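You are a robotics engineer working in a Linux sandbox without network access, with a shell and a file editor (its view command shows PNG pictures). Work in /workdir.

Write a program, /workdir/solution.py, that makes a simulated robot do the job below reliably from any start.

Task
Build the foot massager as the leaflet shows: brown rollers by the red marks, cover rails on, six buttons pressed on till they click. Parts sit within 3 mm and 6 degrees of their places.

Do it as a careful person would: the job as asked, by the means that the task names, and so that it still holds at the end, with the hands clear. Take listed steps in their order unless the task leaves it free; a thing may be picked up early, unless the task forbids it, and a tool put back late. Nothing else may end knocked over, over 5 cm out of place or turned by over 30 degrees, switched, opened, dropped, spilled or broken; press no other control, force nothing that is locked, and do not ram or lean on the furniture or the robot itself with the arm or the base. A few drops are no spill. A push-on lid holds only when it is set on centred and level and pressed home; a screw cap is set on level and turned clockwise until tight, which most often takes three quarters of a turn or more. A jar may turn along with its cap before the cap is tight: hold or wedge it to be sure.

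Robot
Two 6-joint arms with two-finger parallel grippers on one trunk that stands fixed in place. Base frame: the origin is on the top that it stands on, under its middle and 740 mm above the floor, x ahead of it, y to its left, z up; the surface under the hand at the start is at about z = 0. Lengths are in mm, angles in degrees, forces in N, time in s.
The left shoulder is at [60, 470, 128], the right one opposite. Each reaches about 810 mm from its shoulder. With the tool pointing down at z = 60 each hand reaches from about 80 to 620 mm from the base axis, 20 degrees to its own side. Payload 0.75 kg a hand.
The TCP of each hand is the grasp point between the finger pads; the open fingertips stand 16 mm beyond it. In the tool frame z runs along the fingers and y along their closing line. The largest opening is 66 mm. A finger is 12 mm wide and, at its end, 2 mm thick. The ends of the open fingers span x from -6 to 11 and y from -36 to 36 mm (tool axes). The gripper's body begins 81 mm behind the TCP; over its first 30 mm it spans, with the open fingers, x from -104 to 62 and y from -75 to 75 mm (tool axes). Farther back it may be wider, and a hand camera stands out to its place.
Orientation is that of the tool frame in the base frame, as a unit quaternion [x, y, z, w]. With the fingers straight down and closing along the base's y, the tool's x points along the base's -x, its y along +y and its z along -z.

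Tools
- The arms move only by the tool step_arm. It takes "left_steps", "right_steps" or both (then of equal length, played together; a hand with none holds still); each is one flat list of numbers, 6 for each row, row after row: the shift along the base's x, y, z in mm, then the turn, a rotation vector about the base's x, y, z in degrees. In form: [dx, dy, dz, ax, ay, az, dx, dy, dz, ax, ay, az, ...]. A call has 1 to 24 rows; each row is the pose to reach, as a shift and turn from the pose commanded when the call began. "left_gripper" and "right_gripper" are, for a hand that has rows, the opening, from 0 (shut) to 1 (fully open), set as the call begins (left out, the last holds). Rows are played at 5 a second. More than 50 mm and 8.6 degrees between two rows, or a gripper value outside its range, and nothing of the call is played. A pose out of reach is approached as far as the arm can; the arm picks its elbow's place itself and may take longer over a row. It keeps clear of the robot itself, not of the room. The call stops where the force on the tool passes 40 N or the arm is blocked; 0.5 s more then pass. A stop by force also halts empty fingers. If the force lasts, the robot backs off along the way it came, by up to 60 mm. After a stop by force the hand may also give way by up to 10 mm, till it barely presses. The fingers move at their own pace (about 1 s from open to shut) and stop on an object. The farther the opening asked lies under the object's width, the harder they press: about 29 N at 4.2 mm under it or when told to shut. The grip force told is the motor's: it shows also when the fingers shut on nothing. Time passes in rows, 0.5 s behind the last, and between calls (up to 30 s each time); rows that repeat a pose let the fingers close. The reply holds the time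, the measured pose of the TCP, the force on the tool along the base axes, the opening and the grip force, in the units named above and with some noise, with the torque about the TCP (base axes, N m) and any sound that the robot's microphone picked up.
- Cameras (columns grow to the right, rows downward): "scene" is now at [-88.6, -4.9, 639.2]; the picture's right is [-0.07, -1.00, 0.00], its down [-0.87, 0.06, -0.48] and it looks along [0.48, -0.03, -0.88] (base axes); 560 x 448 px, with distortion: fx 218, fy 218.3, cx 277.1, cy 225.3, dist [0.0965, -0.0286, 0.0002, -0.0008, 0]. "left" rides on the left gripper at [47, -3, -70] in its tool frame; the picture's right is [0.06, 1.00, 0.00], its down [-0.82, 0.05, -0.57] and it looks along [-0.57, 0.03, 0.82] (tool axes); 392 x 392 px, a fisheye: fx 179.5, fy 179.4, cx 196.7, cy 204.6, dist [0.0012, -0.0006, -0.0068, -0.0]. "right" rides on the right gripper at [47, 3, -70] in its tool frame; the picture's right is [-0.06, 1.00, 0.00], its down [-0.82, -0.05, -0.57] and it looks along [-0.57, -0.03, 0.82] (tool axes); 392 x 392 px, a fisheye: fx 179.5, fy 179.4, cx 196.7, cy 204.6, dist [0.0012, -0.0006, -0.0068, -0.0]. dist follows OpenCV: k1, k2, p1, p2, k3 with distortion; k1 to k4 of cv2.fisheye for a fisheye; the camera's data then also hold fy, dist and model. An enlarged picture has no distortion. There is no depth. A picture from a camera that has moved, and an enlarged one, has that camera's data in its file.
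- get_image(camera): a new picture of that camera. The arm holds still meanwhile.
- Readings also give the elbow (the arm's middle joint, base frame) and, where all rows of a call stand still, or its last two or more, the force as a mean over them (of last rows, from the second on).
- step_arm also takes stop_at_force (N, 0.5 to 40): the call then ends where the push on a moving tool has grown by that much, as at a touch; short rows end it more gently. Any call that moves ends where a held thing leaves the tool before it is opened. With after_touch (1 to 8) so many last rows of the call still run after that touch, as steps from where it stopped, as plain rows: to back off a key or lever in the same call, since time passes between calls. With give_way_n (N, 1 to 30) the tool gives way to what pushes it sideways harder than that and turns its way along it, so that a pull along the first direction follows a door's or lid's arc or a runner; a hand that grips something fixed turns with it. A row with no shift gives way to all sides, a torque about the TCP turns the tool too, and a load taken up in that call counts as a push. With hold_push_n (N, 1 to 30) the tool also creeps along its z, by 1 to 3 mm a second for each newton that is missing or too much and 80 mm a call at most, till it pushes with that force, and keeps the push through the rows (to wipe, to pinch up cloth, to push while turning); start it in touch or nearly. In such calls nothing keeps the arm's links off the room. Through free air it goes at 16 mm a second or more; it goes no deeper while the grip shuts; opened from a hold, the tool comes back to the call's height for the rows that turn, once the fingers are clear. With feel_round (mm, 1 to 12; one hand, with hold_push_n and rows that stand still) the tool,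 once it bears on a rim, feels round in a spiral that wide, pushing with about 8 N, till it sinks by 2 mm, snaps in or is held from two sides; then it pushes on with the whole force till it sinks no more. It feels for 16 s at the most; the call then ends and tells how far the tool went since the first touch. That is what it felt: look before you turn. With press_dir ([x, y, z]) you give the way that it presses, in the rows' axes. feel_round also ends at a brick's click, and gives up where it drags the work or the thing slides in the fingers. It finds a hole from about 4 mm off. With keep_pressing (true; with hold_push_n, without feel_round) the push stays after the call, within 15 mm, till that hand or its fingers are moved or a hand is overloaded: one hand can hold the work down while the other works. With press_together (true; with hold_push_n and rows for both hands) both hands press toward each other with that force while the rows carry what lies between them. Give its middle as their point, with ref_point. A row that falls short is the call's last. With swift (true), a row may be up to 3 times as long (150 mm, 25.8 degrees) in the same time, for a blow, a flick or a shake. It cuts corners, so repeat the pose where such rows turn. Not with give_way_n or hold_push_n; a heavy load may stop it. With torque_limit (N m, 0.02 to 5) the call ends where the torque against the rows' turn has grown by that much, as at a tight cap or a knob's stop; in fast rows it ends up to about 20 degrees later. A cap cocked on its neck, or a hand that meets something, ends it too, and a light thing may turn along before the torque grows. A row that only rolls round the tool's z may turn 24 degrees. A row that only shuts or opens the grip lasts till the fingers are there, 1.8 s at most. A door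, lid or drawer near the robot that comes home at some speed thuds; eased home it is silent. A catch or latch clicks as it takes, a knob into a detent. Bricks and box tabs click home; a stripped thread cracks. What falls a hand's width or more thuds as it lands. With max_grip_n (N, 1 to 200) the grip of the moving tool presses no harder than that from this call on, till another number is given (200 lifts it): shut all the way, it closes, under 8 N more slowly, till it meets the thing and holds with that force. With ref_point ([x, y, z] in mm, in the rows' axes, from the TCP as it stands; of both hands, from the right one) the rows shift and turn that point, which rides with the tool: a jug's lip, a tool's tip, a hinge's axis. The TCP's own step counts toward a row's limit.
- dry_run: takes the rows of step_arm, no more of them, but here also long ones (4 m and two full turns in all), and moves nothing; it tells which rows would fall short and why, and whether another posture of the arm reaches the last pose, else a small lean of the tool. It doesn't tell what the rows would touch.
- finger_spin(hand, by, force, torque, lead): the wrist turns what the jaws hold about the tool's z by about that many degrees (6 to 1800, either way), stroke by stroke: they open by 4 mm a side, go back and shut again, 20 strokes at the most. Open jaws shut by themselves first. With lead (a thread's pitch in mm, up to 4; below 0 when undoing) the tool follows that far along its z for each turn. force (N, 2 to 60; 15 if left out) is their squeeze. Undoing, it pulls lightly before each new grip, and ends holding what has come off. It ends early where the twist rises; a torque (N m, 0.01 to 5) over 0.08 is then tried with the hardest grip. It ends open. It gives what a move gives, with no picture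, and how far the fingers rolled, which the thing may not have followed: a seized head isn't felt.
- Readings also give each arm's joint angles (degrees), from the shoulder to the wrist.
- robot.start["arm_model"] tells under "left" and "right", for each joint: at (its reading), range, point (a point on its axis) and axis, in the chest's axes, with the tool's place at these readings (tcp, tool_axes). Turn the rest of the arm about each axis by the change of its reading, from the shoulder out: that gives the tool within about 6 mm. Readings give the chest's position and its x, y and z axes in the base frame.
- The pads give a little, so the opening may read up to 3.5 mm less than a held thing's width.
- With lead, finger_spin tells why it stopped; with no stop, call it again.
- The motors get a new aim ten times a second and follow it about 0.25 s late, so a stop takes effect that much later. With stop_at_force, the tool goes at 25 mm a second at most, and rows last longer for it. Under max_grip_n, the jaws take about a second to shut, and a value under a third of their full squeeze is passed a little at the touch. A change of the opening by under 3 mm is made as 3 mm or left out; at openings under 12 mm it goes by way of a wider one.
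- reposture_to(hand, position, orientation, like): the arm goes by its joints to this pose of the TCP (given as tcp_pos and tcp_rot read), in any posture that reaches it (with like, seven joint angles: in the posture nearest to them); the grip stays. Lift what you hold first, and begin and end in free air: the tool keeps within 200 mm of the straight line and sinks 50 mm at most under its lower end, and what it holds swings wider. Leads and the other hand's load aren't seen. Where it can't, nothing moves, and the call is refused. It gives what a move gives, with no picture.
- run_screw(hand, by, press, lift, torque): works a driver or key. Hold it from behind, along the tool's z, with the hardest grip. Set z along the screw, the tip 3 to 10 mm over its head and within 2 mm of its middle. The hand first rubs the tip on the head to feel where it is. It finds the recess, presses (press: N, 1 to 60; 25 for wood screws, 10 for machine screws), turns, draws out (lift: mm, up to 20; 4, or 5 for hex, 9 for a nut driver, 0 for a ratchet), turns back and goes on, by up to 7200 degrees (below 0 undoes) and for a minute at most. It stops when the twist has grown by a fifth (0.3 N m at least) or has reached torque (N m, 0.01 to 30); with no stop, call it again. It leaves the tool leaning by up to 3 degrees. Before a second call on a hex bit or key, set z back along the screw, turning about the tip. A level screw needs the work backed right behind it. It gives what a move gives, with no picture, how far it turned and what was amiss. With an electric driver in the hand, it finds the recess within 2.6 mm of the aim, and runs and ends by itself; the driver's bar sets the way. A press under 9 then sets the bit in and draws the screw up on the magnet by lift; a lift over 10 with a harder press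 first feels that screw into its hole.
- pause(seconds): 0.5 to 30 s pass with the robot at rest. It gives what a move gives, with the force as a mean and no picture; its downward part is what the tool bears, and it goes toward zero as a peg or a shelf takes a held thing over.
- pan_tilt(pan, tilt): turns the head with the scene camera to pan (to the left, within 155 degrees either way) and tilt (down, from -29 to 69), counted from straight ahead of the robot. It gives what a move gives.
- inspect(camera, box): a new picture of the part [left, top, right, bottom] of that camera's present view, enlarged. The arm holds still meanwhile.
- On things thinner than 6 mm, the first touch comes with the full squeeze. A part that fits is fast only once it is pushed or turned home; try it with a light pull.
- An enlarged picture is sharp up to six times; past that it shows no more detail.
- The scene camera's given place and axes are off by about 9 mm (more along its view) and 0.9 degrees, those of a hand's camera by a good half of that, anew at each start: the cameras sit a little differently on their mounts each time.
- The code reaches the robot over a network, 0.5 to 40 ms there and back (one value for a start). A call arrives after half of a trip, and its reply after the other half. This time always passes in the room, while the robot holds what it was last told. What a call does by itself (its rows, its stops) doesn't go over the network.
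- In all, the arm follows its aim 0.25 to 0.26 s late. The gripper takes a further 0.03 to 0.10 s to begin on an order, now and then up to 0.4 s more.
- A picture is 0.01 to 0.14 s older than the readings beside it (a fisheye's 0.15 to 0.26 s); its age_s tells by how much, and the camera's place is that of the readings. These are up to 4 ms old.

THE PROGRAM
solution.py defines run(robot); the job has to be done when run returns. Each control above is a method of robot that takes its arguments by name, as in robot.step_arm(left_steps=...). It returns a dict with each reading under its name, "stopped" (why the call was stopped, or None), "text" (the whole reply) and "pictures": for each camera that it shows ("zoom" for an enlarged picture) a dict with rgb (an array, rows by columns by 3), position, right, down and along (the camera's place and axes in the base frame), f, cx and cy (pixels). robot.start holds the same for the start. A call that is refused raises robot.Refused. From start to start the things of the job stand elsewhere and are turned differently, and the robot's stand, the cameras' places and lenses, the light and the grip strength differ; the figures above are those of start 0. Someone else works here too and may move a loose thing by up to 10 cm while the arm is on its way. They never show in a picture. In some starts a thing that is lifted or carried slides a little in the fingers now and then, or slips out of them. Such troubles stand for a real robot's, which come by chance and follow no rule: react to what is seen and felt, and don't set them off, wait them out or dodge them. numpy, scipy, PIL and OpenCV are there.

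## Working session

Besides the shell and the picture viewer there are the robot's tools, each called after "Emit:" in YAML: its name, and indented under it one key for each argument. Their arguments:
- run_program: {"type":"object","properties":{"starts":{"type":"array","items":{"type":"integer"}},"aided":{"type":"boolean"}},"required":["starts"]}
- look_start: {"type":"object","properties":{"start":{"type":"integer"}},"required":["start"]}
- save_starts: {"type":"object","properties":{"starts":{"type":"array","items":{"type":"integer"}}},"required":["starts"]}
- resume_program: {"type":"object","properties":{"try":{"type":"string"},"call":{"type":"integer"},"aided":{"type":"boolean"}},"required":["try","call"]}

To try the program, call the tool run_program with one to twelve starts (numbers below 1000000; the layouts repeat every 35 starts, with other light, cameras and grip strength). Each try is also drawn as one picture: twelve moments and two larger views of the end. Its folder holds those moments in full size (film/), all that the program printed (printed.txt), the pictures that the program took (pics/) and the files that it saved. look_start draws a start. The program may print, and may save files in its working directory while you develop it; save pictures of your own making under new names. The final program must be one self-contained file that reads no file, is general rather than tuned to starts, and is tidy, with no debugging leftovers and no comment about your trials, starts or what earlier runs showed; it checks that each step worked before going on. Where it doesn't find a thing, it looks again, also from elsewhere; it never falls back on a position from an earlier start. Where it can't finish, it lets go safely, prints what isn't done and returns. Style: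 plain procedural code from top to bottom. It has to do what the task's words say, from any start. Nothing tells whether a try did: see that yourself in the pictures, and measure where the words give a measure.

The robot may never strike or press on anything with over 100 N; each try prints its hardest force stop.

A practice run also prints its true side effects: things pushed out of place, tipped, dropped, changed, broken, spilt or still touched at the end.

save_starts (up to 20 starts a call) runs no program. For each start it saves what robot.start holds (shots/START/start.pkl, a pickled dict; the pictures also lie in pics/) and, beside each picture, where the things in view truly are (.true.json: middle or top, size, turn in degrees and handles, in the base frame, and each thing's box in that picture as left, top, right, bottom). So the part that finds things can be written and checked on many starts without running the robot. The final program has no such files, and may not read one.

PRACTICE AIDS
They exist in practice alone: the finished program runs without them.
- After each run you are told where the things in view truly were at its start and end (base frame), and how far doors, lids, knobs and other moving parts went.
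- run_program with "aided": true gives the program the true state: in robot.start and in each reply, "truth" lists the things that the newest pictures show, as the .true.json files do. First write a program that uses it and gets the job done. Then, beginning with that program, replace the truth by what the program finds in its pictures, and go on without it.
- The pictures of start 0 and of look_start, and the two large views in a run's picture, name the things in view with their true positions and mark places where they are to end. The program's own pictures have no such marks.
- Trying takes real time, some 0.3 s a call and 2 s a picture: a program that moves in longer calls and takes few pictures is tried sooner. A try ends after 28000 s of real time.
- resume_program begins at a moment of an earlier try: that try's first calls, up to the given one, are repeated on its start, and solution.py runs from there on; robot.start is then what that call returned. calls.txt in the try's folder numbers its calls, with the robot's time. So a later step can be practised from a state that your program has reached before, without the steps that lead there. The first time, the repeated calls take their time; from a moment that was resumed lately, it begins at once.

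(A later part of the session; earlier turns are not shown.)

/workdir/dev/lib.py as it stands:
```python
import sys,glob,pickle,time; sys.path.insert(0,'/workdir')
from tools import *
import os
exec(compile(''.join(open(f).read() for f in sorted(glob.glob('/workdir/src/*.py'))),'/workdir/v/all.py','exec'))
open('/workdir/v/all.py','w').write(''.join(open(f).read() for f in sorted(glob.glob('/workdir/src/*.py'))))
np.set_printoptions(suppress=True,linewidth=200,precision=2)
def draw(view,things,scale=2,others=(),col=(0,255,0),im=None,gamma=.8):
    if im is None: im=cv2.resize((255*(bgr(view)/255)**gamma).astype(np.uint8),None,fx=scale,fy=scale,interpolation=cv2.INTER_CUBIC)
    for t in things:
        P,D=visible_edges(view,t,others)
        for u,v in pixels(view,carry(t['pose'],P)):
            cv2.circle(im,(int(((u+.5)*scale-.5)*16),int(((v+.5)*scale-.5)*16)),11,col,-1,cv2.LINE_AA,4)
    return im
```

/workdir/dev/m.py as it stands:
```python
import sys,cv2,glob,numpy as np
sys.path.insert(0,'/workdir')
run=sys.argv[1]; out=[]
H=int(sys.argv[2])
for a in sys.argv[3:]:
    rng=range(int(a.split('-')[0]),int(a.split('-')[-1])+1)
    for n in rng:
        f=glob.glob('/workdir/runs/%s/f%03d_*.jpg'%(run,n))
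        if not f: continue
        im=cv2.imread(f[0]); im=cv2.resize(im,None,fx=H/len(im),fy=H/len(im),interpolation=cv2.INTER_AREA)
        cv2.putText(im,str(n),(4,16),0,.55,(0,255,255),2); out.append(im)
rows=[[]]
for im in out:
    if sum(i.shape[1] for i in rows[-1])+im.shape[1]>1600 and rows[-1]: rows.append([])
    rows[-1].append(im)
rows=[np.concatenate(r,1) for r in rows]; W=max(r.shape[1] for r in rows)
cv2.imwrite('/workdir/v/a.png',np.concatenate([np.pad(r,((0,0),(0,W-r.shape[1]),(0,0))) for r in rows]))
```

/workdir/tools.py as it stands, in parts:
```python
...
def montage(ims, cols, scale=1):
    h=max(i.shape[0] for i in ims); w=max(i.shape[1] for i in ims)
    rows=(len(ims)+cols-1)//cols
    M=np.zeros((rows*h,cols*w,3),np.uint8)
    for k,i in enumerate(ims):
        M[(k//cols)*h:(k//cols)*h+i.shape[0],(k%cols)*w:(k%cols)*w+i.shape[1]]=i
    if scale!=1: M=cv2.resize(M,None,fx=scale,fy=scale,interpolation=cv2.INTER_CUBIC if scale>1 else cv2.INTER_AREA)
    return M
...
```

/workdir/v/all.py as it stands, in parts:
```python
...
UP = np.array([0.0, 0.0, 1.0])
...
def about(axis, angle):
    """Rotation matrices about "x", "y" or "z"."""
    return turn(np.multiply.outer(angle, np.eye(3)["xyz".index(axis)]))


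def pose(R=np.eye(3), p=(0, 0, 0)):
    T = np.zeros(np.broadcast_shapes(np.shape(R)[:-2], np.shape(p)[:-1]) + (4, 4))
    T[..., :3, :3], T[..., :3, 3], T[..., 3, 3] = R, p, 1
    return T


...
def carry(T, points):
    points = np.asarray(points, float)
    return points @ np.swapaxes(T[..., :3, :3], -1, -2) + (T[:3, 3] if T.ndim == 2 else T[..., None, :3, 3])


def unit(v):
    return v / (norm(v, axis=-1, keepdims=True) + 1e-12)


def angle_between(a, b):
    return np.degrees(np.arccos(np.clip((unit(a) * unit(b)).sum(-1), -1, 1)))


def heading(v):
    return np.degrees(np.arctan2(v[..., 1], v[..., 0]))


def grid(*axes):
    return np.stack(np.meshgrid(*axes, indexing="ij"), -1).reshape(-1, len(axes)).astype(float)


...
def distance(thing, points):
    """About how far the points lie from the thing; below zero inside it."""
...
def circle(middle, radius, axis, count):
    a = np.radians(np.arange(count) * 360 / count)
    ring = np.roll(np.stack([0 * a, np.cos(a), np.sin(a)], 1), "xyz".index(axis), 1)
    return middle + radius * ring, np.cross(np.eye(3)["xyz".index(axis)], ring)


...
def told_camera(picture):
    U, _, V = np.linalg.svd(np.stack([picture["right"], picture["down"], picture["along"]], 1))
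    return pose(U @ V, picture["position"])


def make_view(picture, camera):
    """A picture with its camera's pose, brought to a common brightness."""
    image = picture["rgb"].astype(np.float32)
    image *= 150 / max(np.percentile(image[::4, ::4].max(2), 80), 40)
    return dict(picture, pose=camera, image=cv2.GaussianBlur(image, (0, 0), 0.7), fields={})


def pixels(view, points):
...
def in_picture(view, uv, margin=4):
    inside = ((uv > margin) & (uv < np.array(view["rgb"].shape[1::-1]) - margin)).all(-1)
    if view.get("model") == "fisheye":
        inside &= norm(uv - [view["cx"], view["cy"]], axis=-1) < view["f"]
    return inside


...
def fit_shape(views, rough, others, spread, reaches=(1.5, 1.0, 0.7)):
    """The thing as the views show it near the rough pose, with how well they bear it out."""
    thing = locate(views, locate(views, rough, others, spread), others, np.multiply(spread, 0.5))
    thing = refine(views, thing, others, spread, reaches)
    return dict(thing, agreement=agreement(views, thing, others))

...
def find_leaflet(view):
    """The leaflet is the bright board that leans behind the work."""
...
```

```bash
cd /workdir; grep -n -A3 "^5 \|^5:" v/layouts.txt | cut -c1-900 | head; cat > dev/h6.py <<'E'
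exec(open('/workdir/dev/lib.py').read())
rec,W=pickle.load(open('runs/019_start5/log.pkl','rb'))
R={r[0][:4]:r for r in rec}
def views(n): return [make_view(v,v['pose']) for v in R[n][1]]
V=views('f127')+views('f128'); others=R['f127'][3]
ims=[]
for v in V:
    best=[]
    for yaw in range(0,360,20):
      for slope in (-30,0,30):
        part={'kind':'button','pose':pose(about('z',yaw)@about('y',slope),[336,-395,11])}
        f=fit_shape([v],part,others,[2,2,2,.01,12,12])
        best.append((f['agreement'],yaw,slope,f))
    best.sort(key=lambda b:-b[0])
    for b in best[:6]: print('%.2f'%b[0],b[1:3],b[3]['pose'][:3,3],b[3]['pose'][:3,0])
    print(v['pose'][:3,3],v['pose'][:3,2])
    im=draw(v,[best[0][3]],2); ims.append(im)
cv2.imwrite('v/a.png',montage(ims,3,.6))
E
export OMP_NUM_THREADS=1; python3 dev/h6.py
```

```text
1.33 (100, -30) [ 336.54 -395.57   10.  ] [0.05 0.87 0.49]
1.33 (40, 0) [ 337.21 -396.44    7.76] [0.26 0.96 0.05]
1.32 (60, 30) [ 336.72 -394.88   10.01] [ 0.22  0.98 -0.04]
1.32 (60, 0) [ 336.87 -395.43    9.19] [ 0.22  0.98 -0.01]
1.32 (100, 0) [ 336.86 -395.5     9.07] [ 0.21  0.98 -0.02]
1.32 (20, -30) [ 337.61 -396.54   10.63] [0.82 0.03 0.57]
[ 308.66 -293.89  167.8 ] [ 0.17 -0.75 -0.64]
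1.11 (340, -30) [ 338.7  -394.82    8.89] [ 0.83 -0.23  0.51]
1.11 (320, -30) [ 338.97 -394.73    7.37] [ 0.82 -0.22  0.53]
1.11 (160, 0) [ 336.35 -394.07    7.34] [-0.94  0.23  0.26]
1.11 (180, 0) [ 336.35 -394.11    7.49] [-0.94  0.21  0.26]
1.11 (60, 0) [ 337.61 -392.98    9.92] [0.22 0.98 0.01]
1.11 (0, -30) [ 338.87 -394.78    7.89] [ 0.83 -0.22  0.52]
[ 310.65 -398.5   185.09] [ 0.34  0.06 -0.94]
1.14 (60, 30) [ 337.32 -393.59   10.55] [0.22 0.98 0.01]
1.13 (80, 30) [ 337.31 -393.59   10.6 ] [0.22 0.98 0.01]
1.13 (100, 30) [ 337.34 -393.56   10.47] [0.22 0.97 0.02]
1.12 (160, -30) [ 335.98 -394.64    8.53] [-0.94  0.23  0.24]
1.12 (60, 0) [ 337.31 -393.58   10.6 ] [0.22 0.97 0.02]
1.12 (80, -30) [ 337.26 -393.6    10.87] [0.22 0.97 0.01]
[ 313.7  -399.1   130.16] [ 0.33  0.1  -0.94]
```

View /workdir/v/a.png

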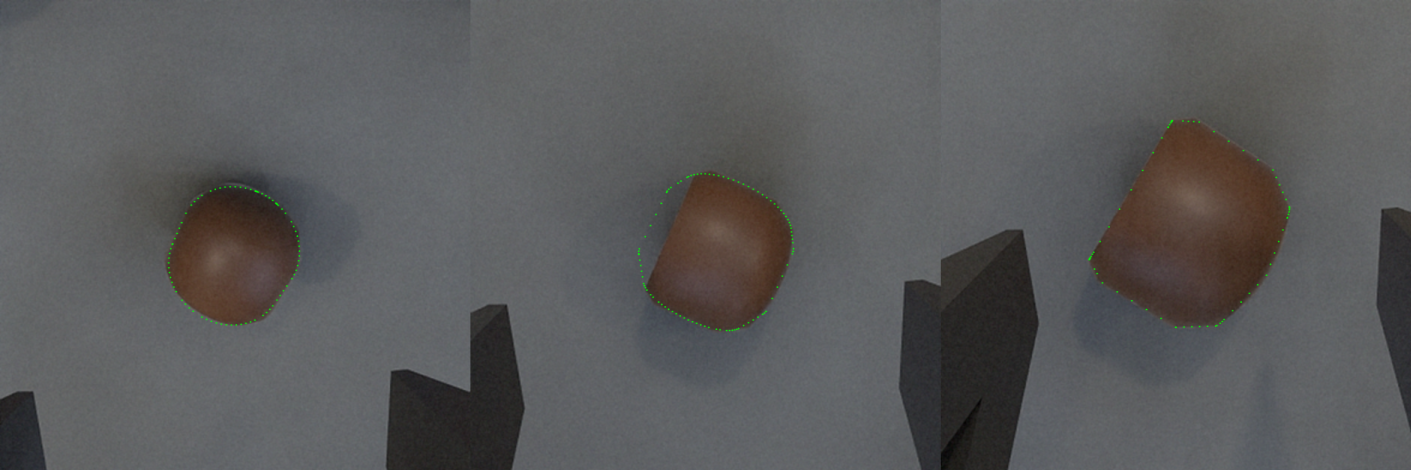

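```bash
cd /workdir; python3 dev/m.py 019_start5 390 161-176; grep "f16[1-9]\|f17[0-9]\|f18[0-3]" runs/019_start5/printed.txt | sed 's/  */ /g'; grep -v "^ *$" runs/019_start5/printed.txt | tail -5 | cut -c1-300; ls runs/019_start5 | grep -v "^f[0-9]"
```

```text
[764 1112s] f161_button (430.8 -329.3 18.7|45 0) moved [ 1.64 2.68 1.73 -0. 0. -0. ] agr 1.28
[764 1112s] f162_button (430.8 -329.3 18.7|-180 0) moved [ 1.63 2.66 1.74 0. -0. 0. ] agr 1.25
[767 1117s] f163_button (430.4 -329.6 18.2|15 0) moved [-0.35 -0.29 -0.59 -0. 0. -0. ] agr 1.32
[774 1127s] f164_button (3.4 0.6 7.8|-0 165) moved [-0.42 0.62 0.49 -0. 0. -0. ] agr 1.18
[777 1134s] f165_button (2.0 0.2 9.6|-0 165) moved [-1.35 -0.39 1.79 0. 0. -0. ] agr 0.88
[778 1134s] f166_frame (352.0 26.3 -0.4|93 90) moved [-0.16 -0.16 0.86 0.67 0.23 -0.14] agr 0.75 sh 0.76
[780 1136s] f167_button (2.0 0.2 9.6|-0 165) moved [-1.3 -0.35 1.83 -0. -0. 0. ] agr 0.89
[781 1136s] f168_frame (352.2 25.7 -0.4|93 90) moved [ 0.27 -0.52 0.03 -0.09 0.09 -0.08] agr 0.72 sh 0.78
[796 1166s] f169_button (1.8 0.2 9.7|0 165) moved [-0.22 0.03 0.06 0. 0. -0. ] agr 1.10
[797 1166s] f170_frame (351.5 26.2 -1.3|93 90) moved [-0.74 0.44 -0.94 -0.3 -0.18 0.16] agr 0.76 sh 0.92
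[799 1168s] f171_button (1.9 0.3 9.4|-0 165) moved [ 0.07 0.02 -0.13 0. -0. 0. ] agr 1.08
[800 1168s] f172_frame (351.8 25.6 -1.1|93 90) moved [ 0.3 -0.56 0.25 -0.02 0.21 -0.07] agr 0.76 sh 0.92
[816 1190s] f173_button (1.8 0.2 9.8|-0 165) moved [-0.06 -0.06 0.31 -0. -0. 0. ] agr 1.08
[817 1190s] f174_frame (351.7 25.7 -1.0|93 90) moved [-0.11 0.09 0.03 -0.01 -0.06 -0.01] agr 0.76 sh 0.92
[831 1209s] f175_button (1.5 0.2 10.2|-0 165) moved [-0.41 -0.1 0.67 0. 0. 0. ] agr 1.07
[832 1209s] f176_frame (351.4 25.7 -1.1|93 90) moved [-0.27 0.04 -0.03 -0.03 -0.04 -0.05] agr 0.76 sh 0.91
[841 1222s] f177_button (1.8 0.2 9.8|-0 165) moved [-0.05 -0.03 0.28 -0. -0. -0. ] agr 1.09
[842 1222s] f178_frame (351.5 26.2 -0.9|93 90) moved [0.12 0.46 0.17 0. 0.1 0.04] agr 0.76 sh 0.93
[859 1245s] f179_button (1.7 0.2 9.9|-0 165) moved [-0.26 -0.09 0.39 0. -0. 0. ] agr 1.08
[860 1245s] f180_frame (351.5 25.8 -1.2|93 90) moved [ 0. -0.41 -0.24 0.03 0.06 0.03] agr 0.77 sh 0.96
[874 1265s] f181_button (1.6 0.2 9.9|-0 165) moved [-0.22 -0.03 0.39 -0. -0. 0. ] agr 1.09
[875 1265s] f182_frame (351.6 25.9 -1.2|93 90) moved [ 0.04 0.09 -0.09 -0.04 -0.04 -0.06] agr 0.76 sh 0.93
[894 1298s] f183_button (3.1 0.7 7.9|-0 165) moved [ 1.3 0.38 -1.58 0. -0. -0. ] agr 1.16
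[1389 2081s]  fit_on -> True
[1398 2091s]  f266_frame (351.3 27.9 -1.4|94 90) moved [ 6.28  0.36 -1.42 -0.09  1.09  1.58] agr 0.78 sh 0.86
[1398 2091s] survey True [('but', 488, 37), ('but', 481, 156), ('but', 496, -83), ('but', 557, -101), ('but', 557, -65)]
Not done: []
real 1035 s, cpu 107
calls.txt
checks.pkl
film
film.png
log.pkl
pics
printed.txt
solution.py
```

View /workdir/v/a.png

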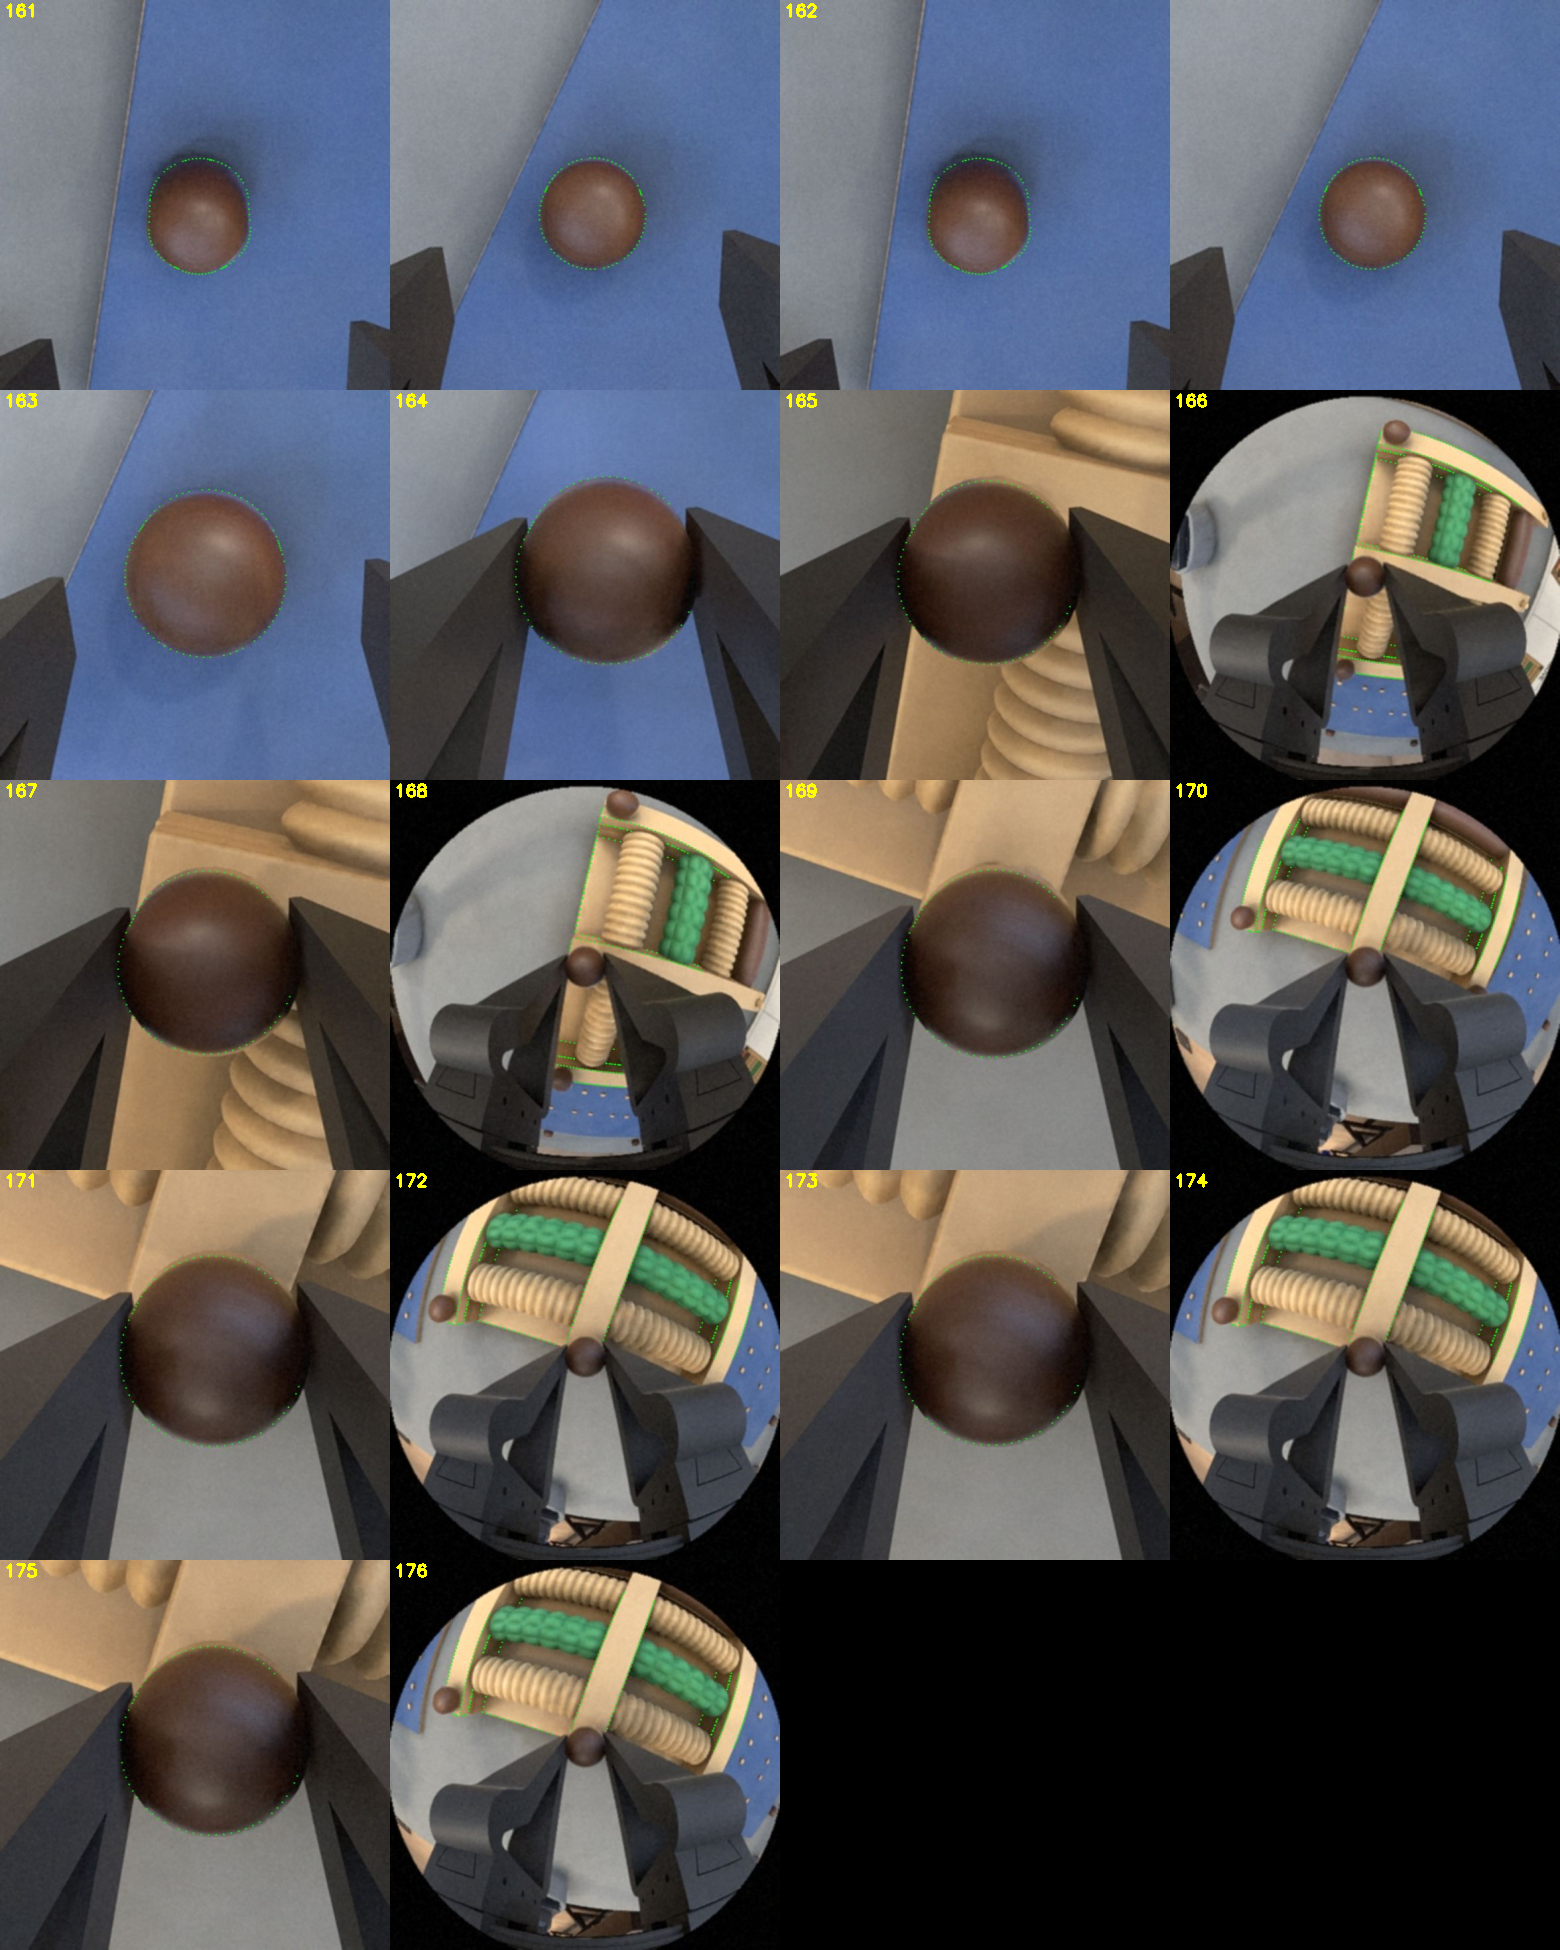

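```bash
cd /workdir; ls dev runs; cut -c1-220 dev/x1.py; grep -v "^ *$" runs/018*/printed.txt | sed 's/  */ /g' | cut -c1-200 | grep -v "f[0-9]*_" | tail -70
```

```text
dev:
an2.py
an2b.py
an3.py
an4.py
an4b.py
an7.py
an7b.py
an8.py
base.py
blob17.py
blob17.txt
e1.py
e2.py
e3.py
e4.py
e5.py
e6.py
e7.py
e8.py
e9.py
ehead.py
g1.py
g2.py
g3.py
g4.py
g5.py
g6.py
g7.py
geo_frame.py
geo_frame2.py
h1.py
h2.py
h3.py
h4.py
h5.py
h6.py
kin0.py
leaf.py
lib.py
m.py
p1.py
s1.py
s2.py
s3.py
sum.sh
tail.py
vis0.py
x1.py

runs:
002_start1
004_start0
005_start0
006_start0
007_start0
008_start0
009_start12
009_start26
009_start27
009_start31
009_start4
009_start5
010_start0
011_start0
012_start0
013_start2
013_start40
014_start2
014_start40
015_start2
015_start40
016_start26
016_start5
017_start7
018_start7
019_start12
019_start5
def experiment(robot):
    W=_restore(robot,BLOB)
    for a in W['arms']:
        a['q']=inverse(a,read_tool(robot.start,a['hand'])); a['command']=a['q']+SAG; a['opening']=robot.start[a['hand']+'_opening']
    survey(W)
    global grips
    g0=grips
    for th,nseat in ((22.5,4),(0,5)):
        def grips(kind):
            P,c=g0(kind); keep=abs(P[:,0,0]-np.sin(np.radians(th)))+abs(P[:,2,0]+np.cos(np.radians(th)))<.02
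            return P[keep],c[keep]
        seats=[W['steps'][5][nseat]]
        ys=[seated(W,s)['pose'][:2,3] for s in W['steps'][5]]; print(np.array(ys).round())
        order=np.argsort([y[1] for y in ys]); seats=[W['steps'][5][order[0 if th else 1]]]
        parts=[p for p in W['loose'] if p['kind']=='button']
        jobs=sorted([(j,p) for p in parts for j in [plan(W,p,seats)] if j and j['direct']],key=lambda x:x[0]['cost'])
        job=take(W,jobs[0][1],seats); arm=job['arm']
        goals=seat_goals(W,seats); _,k=easiest(arm,arm['held']['pose'],goals,26,everything(W))
        place=inv(W['frame']['pose'])@goals[k]
        hover_over(W,arm,goals[k]@inv(arm['held']['pose']))
        look_at_held(W,arm); look_at_frame(W,arm,[4,4,2,.5,.5,2])
        goal=W['frame']['pose']@place; tool=goal@inv(arm['held']['pose'])
        ex=unit(tool[:3,0]*[1,1,0]); ey=np.cross(UP,ex)
        reach(robot,arm,moved(tool,np.r_[-20*ex+15*UP,0,0,0]),6)
        look_at_held(W,arm); look_at_frame(W,arm,[1.5,1.5,1,.3,.3,.5])
        goal=W['frame']['pose']@place
        v=hand_view(W,arm,corners({'kind':'button','pose':raised(goal,-5)},3)); _save('peg',[v],W['frame'],[fingers(arm),held_part(arm)],(goal,None))
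        anchor=arm['held']['pose']
        for dx,dy in [(0,0),(1,0),(2,0),(3,0),(-1,0),(-2,0),(-3,0),(0,1),(0,2),(0,-1),(0,-2),(0,0)]:
            g=moved(goal,np.r_[dx*ex+dy*ey,0,0,0])
            reach(robot,arm,raised(g,13)@inv(anchor),4)
            settle(robot,arm,anchor,raised(g,12),[2,2,.5,.3,.3,.05],6)
            out=[]
            for h in (9.5,7.5,5.5,4,4):
                nudge(robot,arm,anchor,raised(g,h),np.array([1,1,1,.3,.3,.05])); e=gap(tool_pose(arm)@anchor,goal)[:3]
                out.append('(%.1f %.1f %.1f F%.0f)'%(e@ex,e@ey,e[2],arm['force'][2]))
            print('TRIAL',th,dx,dy,*out)
            reach(robot,arm,raised(tool_pose(arm),14-e[2]),4)
        look_at_held(W,arm); anchor=arm['held']['pose']
        g=moved(goal,np.r_[(3*ey if th else 3*ex),0,0,0])
        reach(robot,arm,raised(g,13)@inv(anchor),4); settle(robot,arm,anchor,raised(g,11.5),[2,2,.5,.3,.3,.05],6)
        r=send(robot,arm,np.tile(arm['command'],(2,1)),hold_push_n=16,feel_round=5,press_dir=[0,0,-1])
        e=gap(tool_pose(arm)@anchor,goal)[:3]; print('FEEL',e@ex,e@ey,e[2],r['text'])
        r=send(robot,arm,np.tile(arm['command'],(4,1)));e=gap(tool_pose(arm)@anchor,goal)[:3]; print('after',e@ex,e@ey,e[2],arm['force'],arm['command']-arm['q']-SAG)
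        look_at_held(W,arm); seats[0]['filled']=True; let_go(W,arm)
        v=hand_view(W,arm,corners({'kind':'button','pose':goal},8)); fit_part([v],{'kind':'button','pose':goal},[fingers(arm)],spread_of('button',3,0))
    for a in W['arms']: park(W,a)
stopped in row 2 (right hand): it sank and bears again, or is held from two sides; the commanded pose is now the measured one
after -0.08687249360509917 -0.8918360381929284 -1.3700771455516403 [-0.64 -1.31 -0.42] [ 0.01 0.01 -0.02 0. 0.01 0.01]
[161 1601s] held True (3.0 -0.0 8.1|0 157) open 19.4
[[201. 148.]
 [387. 165.]
 [211. 37.]
 [397. 54.]
 [221. -74.]
 [407. -57.]]
[164 1605s] TAKE button (474.1 -322.0 17.0|0 0)
[175 1625s] settle True [ 0.09 0.14 0.49 -0.1 0.31 -0.07]
[178 1630s] held True (3.2 -0.1 8.4|141 180) open 19.4
[178 1630s] take -> ('right', 'direct', 'cost 0.5', 'tilt 0', 'open', 19.4)
[183 1644s] held True (3.2 -0.1 8.4|162 180) open 19.2
[186 1647s] held True (3.3 -0.2 8.3|-147 180) open 19.2
[195 1658s] settle True [ 0.4 0.12 -0.73 -0.33 0.11 0.03]
TRIAL 0 0 0 (-1.1 -1.2 8.0 F-1) (0.4 0.3 8.0 F2) (0.7 0.6 7.1 F5) (0.7 0.6 7.1 F4) (0.7 0.5 7.1 F4)
[204 1672s] settle True [ 0.21 0.16 -0.62 -0.1 0.11 0.03]
TRIAL 0 1 0 (2.1 0.3 10.8 F0) (0.9 -0.7 8.4 F2) (1.6 -0.1 7.5 F2) (1.7 0.1 7.1 F8) (1.9 0.2 7.0 F9)
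[211 1684s] settle True [0.14 0. 1.78 0.02 0. 0.04]
TRIAL 0 2 0 (2.2 -0.2 10.2 F2) (2.5 0.0 9.8 F2) (1.6 -0.1 7.2 F2) (1.7 0.1 6.9 F5) (2.7 0.6 6.6 F8)
[222 1701s] settle True [ 0.11 -0.19 -0.49 -0.21 0.33 0.16]
TRIAL 0 3 0 (3.5 0.5 11.1 F1) (3.4 0.4 10.7 F2) (2.6 -0.6 6.5 F3) (3.1 -0.2 6.3 F8) (3.5 0.4 6.3 F8)
[233 1718s] settle True [-0.21 0.39 -0.54 -0.45 0.1 0.14]
TRIAL 0 -1 0 (-0.4 -1.4 9.9 F-1) (-1.6 0.2 9.9 F1) (-0.5 0.4 8.2 F2) (-0.6 0.6 6.6 F2) (-1.6 0.5 3.3 F0)
[246 1736s] settle False [-0.52 0.79 0.56 -0.34 0.11 0.14]
TRIAL 0 -2 0 (-1.8 -1.2 10.2 F1) (-2.7 0.0 9.1 F1) (-2.4 0.3 8.8 F1) (-1.9 0.6 6.2 F2) (-1.6 0.7 5.7 F2)
[256 1752s] settle True [ 0.23 0.2 -0.12 -0.23 0.34 0.02]
TRIAL 0 -3 0 (-3.8 -0.9 7.5 F1) (-3.8 -0.9 7.5 F-1) (-2.1 0.6 7.5 F1) (-2.4 0.2 4.6 F2) (-2.6 0.1 5.1 F1)
[263 1763s] settle True [-0.4 0.27 0.29 -0.11 0.23 0.03]
TRIAL 0 0 1 (-0.6 1.4 8.6 F2) (-0.2 1.3 7.9 F2) (0.4 2.0 6.7 F3) (1.0 2.4 6.5 F10) (0.9 1.9 6.5 F6)
[275 1780s] settle True [-0.28 0.23 1.09 -0.24 0.23 -0.53]
TRIAL 0 0 2 (-0.1 1.9 10.5 F0) (-0.4 2.2 8.2 F2) (0.1 2.1 7.0 F2) (0.6 2.5 6.5 F9) (1.0 2.8 6.4 F10)
[288 1800s] settle False [-0.25 -0.69 -0.43 -0.33 0.22 0.02]
TRIAL 0 0 -1 (0.7 -1.2 10.2 F1) (0.4 -1.1 10.0 F1) (-0.3 -1.1 6.9 F2) (0.0 -0.7 6.6 F3) (0.5 -0.2 6.5 F10)
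[297 1813s] settle True [ 0.05 0.12 -0.83 -0.22 0.22 0.02]
TRIAL 0 0 -2 (-0.1 -1.7 10.1 F2) (0.2 -1.6 9.5 F-0) (-0.8 -2.7 7.3 F1) (-0.5 -2.5 7.0 F2) (0.2 -1.7 6.7 F4)
[310 1834s] settle False [-0.43 -0.41 -1.22 -0.35 0.22 -0.43]
TRIAL 0 0 0 (-0.5 -0.4 10.5 F2) (0.3 1.0 8.7 F2) (-0.0 0.8 6.3 F4) (0.4 1.2 6.1 F9) (0.2 0.8 6.2 F4)
[317 1843s] held True (1.5 -0.1 11.2|-166 180) open 19.2
[324 1852s] settle False [ 1.1 0.78 0.13 0.03 0. -0.17]
[325 1857s] STOPPED stopped in row 2 (right hand): it sank and bears again, or is held from two sides; the commanded pose is now the measured one
FEEL 7.786799333522768 0.7485915324553662 -4.705349960740627 time_s: 1856.7
left_tcp_pos: [264.9, 418.6, 283.6]
left_tcp_rot: [-0.001, 1.0, -0.007, 0.008]
left_wrist_force: [-0.1, 0.0, 0.3]
left_mean force: [-0.18, -0.03, 0.14]
left_ft_torque: [0.0, -0.02, 0.0]
left_opening: 26.8
left_finger_force: 0.1
left_joint angles: [13.5, -27.5, 0.0, 105.7, 0.6, 100.9, 13.7]
left_elbow: [-24.1, 489.9, 422.0]
right_tcp_pos: [414.7, -51.2, 63.4]
right_tcp_rot: [0.999, 0.046, 0.025, -0.006]
right_wrist_force: [1.2, 1.8, 2.8]
right_mean force: [3.76, 3.94, 8.55]
right_ft_torque: [0.0, 0.09, -0.03]
right_opening: 19.2
right_finger_force: 32.7
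right_joint angles: [50.4, 41.8, 0.0, 57.6, -1.7, 78.2, -134.7]
right_elbow: [216.0, -282.2, 312.1]
right joints allow a turn about the tool's z of: [310.0, -40.0]
the right tool went since the first touch: [3.0, -0.1, -7.4]
chest position: [-0.0, 0.1, 127.9]
chest axes: [[1.0, 0.0, 0.0001], [0.0, 1.0, 0.0], [-0.0001, 0.0, 1.0]]
head pan, tilt: [0.0, 60.1]
stopped in row 2 (right hand): it sank and bears again, or is held from two sides; the commanded pose is now the measured one
after 7.9647419580344625 0.5329954754350029 -4.605693932928958 [1.54 1.73 1.65] [ 0.03 0.01 -0. -0. -0.01 0.03]
[327 1858s] held True (3.9 -0.4 10.9|25 180) open 19.2
real 252 s, cpu 10
```

```bash
cd /workdir; head -c 1500 v/layouts.txt; echo; ls shots/12 shots/12/pics; python3 - <<'E'
import json,glob
f=sorted(glob.glob('shots/12/pics/*scene*.true.json'))[0]
d=json.load(open(f)); 
for t in (d if isinstance(d,list) else d.get('things',d)): print(t)
E
ls runs/019_start12/pics | tail -12; ls runs/019_start12/film
```

```text
== 0 16
   cover r (298,399,14|-89,0) (300,348,14|-89,0) (305,-281,14|-90,0)
   knobbed (103,-248,16|50,0) (401,269,23|-89,3)
   ribbed  (174,251,23|-140,11) (269,266,23|-89,3) (339,-200,23|-90,3) (423,-211,23|-179,11)
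   roller  (329,29,29|-70,0)
   smooth  (273,-200,23|-90,3) (335,267,23|-89,3)
   wooden  (53,-329,9|169,0) (230,-333,17|-90,0) (280,-333,17|-90,0) (330,-333,17|-90,0)
== 1 16
   cover r (355,-281,14|-90,0) (355,341,14|-90,0) (355,392,14|-90,0)
   knobbed (112,-179,16|42,0) (455,260,23|-90,3)
   ribbed  (216,248,23|73,11) (323,260,23|-90,3) (389,-200,23|-90,3) (455,-200,23|-90,3)
   roller  (225,30,29|-99,0)
   smooth  (323,-200,23|-90,3) (389,260,23|-90,3)
   wooden  (219,-321,17|-67,0) (280,-361,12|-20,31) (330,-333,17|-90,0) (380,-333,17|-90,0)
== 2 16
   cover r (351,407,14|-89,0) (352,356,14|-89,0) (355,-281,14|-90,0)
   knobbed (186,-188,16|87,0) (453,277,23|-89,3)
   ribbed  (255,273,23|-89,3) (321,274,23|-89,3) (389,-200,23|-90,3) (455,-200,23|-90,3)
   roller  (335,18,29|-4,0)
   smooth  (323,-200,23|-90,3) (387,276,23|-89,3)
   wooden  (93,-327,9|15,0) (280,-333,17|-90,0) (322,-328,17|80,0) (380,-333,17|-90,0)
== 3 16
   cover r (335,342,14|-94,0) (339,393,14|-94,0) (355,-281,14|-90,0)
   knobbed (182,-185,20|-4,14) (428,254,23|-94,3)
   ribbed  (231,269,23|-94,3) (297,264,23|-94,3) (389,-200,23|-90,3) (455,-200,23|-90,3)
   roller  (308,8,29|-90,0)
   smooth  (323,-200,23|-90,3) (363,259,23|-94,3)
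   wooden  (171,-370,9|-9,0) (280,-333,17|-90,0) (319
shots/12:
pics
start.pkl

shots/12/pics:
000_left.json
000_left.png
000_left.true.json
000_right.json
000_right.png
000_right.true.json
000_scene.json
000_scene.png
000_scene.true.json
{'name': 'roller frame', 'centre': [228.0, 7.0, 29.0], 'size': [248.0, 212.0, 57.0], 'yaw': 0.0, 'tilt': 0, 'foot_top_z': [0.0, 57.0], 'box': [246, 170, 330, 262]}
{'name': 'smooth foot roller', 'centre': [368.0, 268.0, 23.0], 'size': [106.0, 31.0, 31.0], 'yaw': -96.0, 'tilt': 3, 'foot_top_z': [7.0, 40.0], 'box': [193, 157, 227, 172]}
{'name': 'ribbed foot roller', 'centre': [237.0, 281.0, 23.0], 'size': [106.0, 31.0, 31.0], 'yaw': -96.0, 'tilt': 3, 'foot_top_z': [7.0, 40.0], 'box': [177, 193, 213, 209]}
{'name': 'knobbed foot roller', 'centre': [502.0, 168.0, 15.0], 'size': [106.0, 31.0, 31.0], 'yaw': -108.0, 'tilt': 124, 'foot_top_z': [-6.0, 37.0], 'box': [235, 128, 264, 146]}
{'name': 'ribbed foot roller', 'centre': [303.0, 275.0, 23.0], 'size': [106.0, 31.0, 31.0], 'yaw': -96.0, 'tilt': 3, 'foot_top_z': [7.0, 40.0], 'box': [185, 175, 221, 190]}
{'name': 'smooth foot roller', 'centre': [323.0, -200.0, 23.0], 'size': [106.0, 31.0, 31.0], 'yaw': -90.0, 'tilt': 3, 'foot_top_z': [7.0, 40.0], 'box': [347, 184, 385, 197]}
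{'name': 'ribbed foot roller', 'centre': [513.0, -128.0, 15.0], 'size': [106.0, 31.0, 31.0], 'yaw': 92.0, 'tilt': 149, 'foot_top_z': [-6.0, 37.0], 'box': [328, 135, 357, 147]}
{'name': 'knobbed foot roller', 'centre': [175.0, -146.0, 19.0], 'size': [106.0, 31.0, 31.0], 'yaw': 176.0, 'tilt': 13, 'foot_top_z': [-5.0, 44.0], 'box': [339, 218, 354, 256]}
{'name': 'ribbed foot roller', 'centre': [389.0, -200.0, 23.0], 'size': [106.0, 31.0, 31.0], 'yaw': -90.0, 'tilt': 3, 'foot_top_z': [7.0, 40.0], 'box': [346, 165, 383, 179]}
{'name': 'cover rail', 'centre': [343.0, 352.0, 14.0], 'size': [22.0, 210.0, 12.0], 'yaw': -96.0, 'tilt': 0, 'foot_top_z': [8.0, 20.0], 'box': [163, 143, 198, 201]}
{'name': 'cover rail', 'centre': [349.0, 402.0, 14.0], 'size': [22.0, 210.0, 12.0], 'yaw': -96.0, 'tilt': 0, 'foot_top_z': [8.0, 20.0], 'box': [146, 153, 178, 198]}
{'name': 'cover rail', 'centre': [355.0, -281.0, 14.0], 'size': [22.0, 210.0, 12.0], 'yaw': -90.0, 'tilt': 0, 'foot_top_z': [8.0, 20.0], 'box': [385, 156, 401, 218]}
{'name': 'wooden button', 'centre': [159.0, -361.0, 9.0], 'size': [21.0, 21.0, 18.0], 'yaw': 47.0, 'tilt': 0, 'foot_top_z': [0.0, 18.0], 'box': [425, 248, 436, 257]}
{'name': 'wooden button', 'centre': [280.0, -333.0, 17.0], 'size': [21.0, 21.0, 18.0], 'yaw': -90.0, 'tilt': 0, 'foot_top_z': [8.0, 26.0], 'box': [410, 205, 419, 214]}
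{'name': 'wooden button', 'centre': [343.0, -325.0, 17.0], 'size': [21.0, 21.0, 18.0], 'yaw': 128.0, 'tilt': 0, 'foot_top_z': [8.0, 26.0], 'box': [404, 186, 414, 194]}
{'name': 'wooden button', 'centre': [380.0, -333.0, 17.0], 'size': [21.0, 21.0, 18.0], 'yaw': -90.0, 'tilt': 0, 'foot_top_z': [8.0, 26.0], 'box': [406, 176, 416, 184]}
408_scene.json
408_scene.png
409_zoom.json
409_zoom.png
410_zoom.json
410_zoom.png
411_zoom.json
411_zoom.png
412_zoom.json
412_zoom.png
413_zoom.json
413_zoom.png
00_0s.png
01_38s.png
02_83s.png
03_102s.png
04_140s.png
05_198s.png
06_281s.png
07_386s.png
08_531s.png
09_539s.png
10_551s.png
11_559s.png
```

```bash
cd /workdir; cat > dev/h7.py <<'E'
exec(open('/workdir/dev/lib.py').read())
import json
# distance of true parts to leaflet found in start pictures
for n in range(35):
    S=pickle.load(open(f'shots/{n}/start.pkl','rb'))
    p=S['pictures']['scene']; v=make_view(p,told_camera(p)); L=find_leaflet(v)
    T=json.load(open(f'shots/{n}/pics/000_scene.true.json')); T=T if isinstance(T,list) else T['things']
    out=[]
    for t in T:
        if 'frame' in t['name']: continue
        c=np.array(t['centre']); q=carry(inv(L['pose']),c)
        foot=L['pose']@[-3,0,-153,1]; d=-(c-foot[:3])[:2]@unit(L['pose'][:2,0])
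        if d<75 and 'rail' not in t['name']: out.append((t['name'][:3],c.astype(int).tolist(),int(t['yaw']),'d %.0f y %.0f'%(d,q[1])))
    print(n,'%.0f'%heading(L['pose'][:3,0]),out)
E
export OMP_NUM_THREADS=1; python3 dev/h7.py; python3 - <<'E'
import cv2,sys
sys.path.insert(0,'/workdir')
from tools import *
ims=[cv2.imread('/workdir/runs/019_start12/pics/%d_zoom.png'%k) for k in (409,413)]
cv2.imwrite('/workdir/v/a.png',montage(ims,2,1.5))
E
```

```text
0 1 [('rib', [423, -211, 23], -179, 'd 71 y -232')]
1 2 []
2 -4 [('rib', [455, -200, 23], -90, 'd 60 y -301')]
3 2 []
4 -1 [('kno', [456, 259, 23], -94, 'd 66 y 222'), ('rib', [483, -180, 23], -97, 'd 31 y -217')]
5 0 [('rib', [487, -210, 23], -91, 'd 61 y -234')]
6 1 []
7 1 []
8 -1 [('kno', [515, 223, 15], -103, 'd 26 y 199')]
9 -1 [('rib', [491, -148, 23], 118, 'd 62 y -285')]
10 -5 [('rib', [502, -116, 18], -71, 'd 24 y -64')]
11 1 []
12 -2 [('kno', [502, 168, 15], -108, 'd 40 y 171'), ('rib', [513, -128, 15], 92, 'd 19 y -125')]
13 2 [('kno', [458, 264, 23], -95, 'd 64 y 234')]
14 -2 [('kno', [458, 264, 23], -87, 'd 68 y 224'), ('rib', [455, -200, 23], -90, 'd 55 y -240')]
15 0 [('kno', [508, 222, 21], 87, 'd 6 y 344'), ('rib', [455, -200, 23], -90, 'd 59 y -78')]
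16 -2 []
17 0 []
18 -2 [('rib', [455, -200, 23], -90, 'd 47 y -336')]
19 2 []
20 2 []
21 3 []
22 2 []
23 -1 [('rib', [497, -204, 24], 88, 'd 41 y -229')]
24 -2 [('kno', [470, 251, 24], -78, 'd 54 y 167'), ('rib', [455, -200, 23], -90, 'd 53 y -284')]
25 2 []
26 4 [('kno', [628, 341, 16], 98, 'd -111 y 358')]
27 0 [('kno', [496, 241, 23], 84, 'd 54 y 323')]
28 0 [('kno', [504, 287, 23], 175, 'd 24 y 285'), ('rib', [455, -200, 23], -90, 'd 73 y -202')]
29 2 []
30 -2 []
31 -2 [('rib', [455, -200, 23], -90, 'd 68 y -259')]
32 0 [('kno', [455, 260, 23], -90, 'd 75 y 236'), ('rib', [516, -202, 15], 93, 'd 14 y -226')]
33 -1 [('rib', [455, -200, 23], -90, 'd 64 y -189')]
34 -1 [('kno', [624, 332, 16], 92, 'd -59 y 313')]
```

View /workdir/v/a.png

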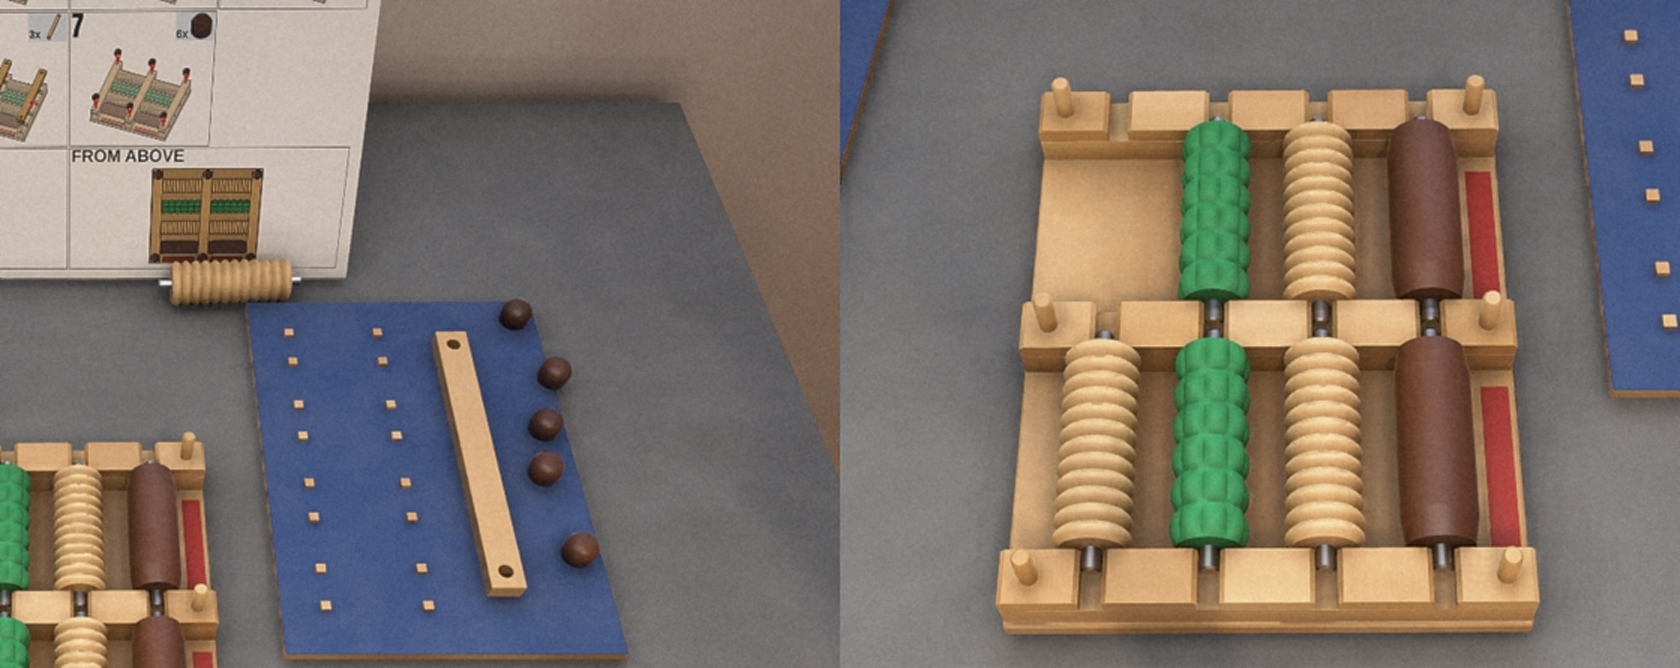

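```bash
cd /workdir; cat > dev/h8.py <<'E'
exec(open('/workdir/dev/lib.py').read())
import json
rec,W=pickle.load(open('runs/019_start12/log.pkl','rb'))
L=W['leaflet']; print(L['pose'], 'foot',L['pose']@[-3,0,-153,1], angle_between(L['pose'][:3,2],UP))
for p in W['loose']: print(p['kind'],p['pose'][:3,3],heading(p['pose'][:3,0]),distance(L,p['pose'][:3,3]))
print(W['furnishings'][1]['pose'][:3,3],W['furnishings'][2]['pose'][:3,3])
# hand camera pictures that show the leaflet foot
ims=[]
for r in rec:
    if r[0].endswith('frame') and r[1][0].get('model')=='fisheye':
        v=make_view(r[1][0],r[1][0]['pose'])
        P=carry(L['pose'],grid([-3],np.linspace(-214,214,60),[-153,-100,-50]))
        uv=pixels(v,P); k=in_picture(v,uv).mean(); d=norm(v['pose'][:3,3]-[513,-128,15])
        if in_picture(v,pixels(v,[513,-128,15]),40): ims.append((d,r[0],v,uv))
ims.sort(key=lambda x:x[0]); out=[]
for d,n,v,uv in ims[:4]:
    print(d,n,v['pose'][:3,3]); im=draw(v,[],2)
    for u in uv: cv2.circle(im,(int(u[0]*2+.5),int(u[1]*2+.5)),1,(0,0,255),-1)
    out.append(im)
cv2.imwrite('v/a.png',montage(out,2))
E
export OMP_NUM_THREADS=1; python3 dev/h8.py
```

```text
[[  0.85   0.02   0.53 613.61]
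 [ -0.01   1.    -0.01  -7.46]
 [ -0.53   0.     0.85 128.16]
 [  0.     0.     0.     1.  ]] foot [530.  -6.  -0.   1.] 32.000000000183384
rail [351.43 353.65  14.  ] 174.0 164.15728685763332
rail [356.44 406.32  14.  ] 174.0 195.22534294391886
rail [ 358.95 -283.42   14.  ] 0.0 148.34835923309618
ribbed [ 517.8  -130.06   15.7 ] 99.0 16.831769961151736
button [ 344.29 -324.47   17.  ] 0.0 161.758167181717
button [ 160.3  -359.04    9.  ] 0.0 313.0165238051344
button [ 433.38 -353.98    9.  ] 0.0 135.61457127714505
button [ 281.9  -331.96   17.  ] 0.0 214.55612993454338
button [ 381.73 -334.46   17.  ] 0.0 129.86513142997615
button [ 484.07 -334.46   17.  ] 0.0 115.20724805669022
[ 357.5 -245.     4. ] [345.  317.5   4. ]
402.2644426485996 f012_frame [233.78  74.97 221.53]
406.02014503627237 f011_frame [234.29  -4.04 282.96]
407.2794598638439 f003_frame [235.96   0.79 284.34]
497.4846758066303 f004_frame [178.25 172.25 227.8 ]
```

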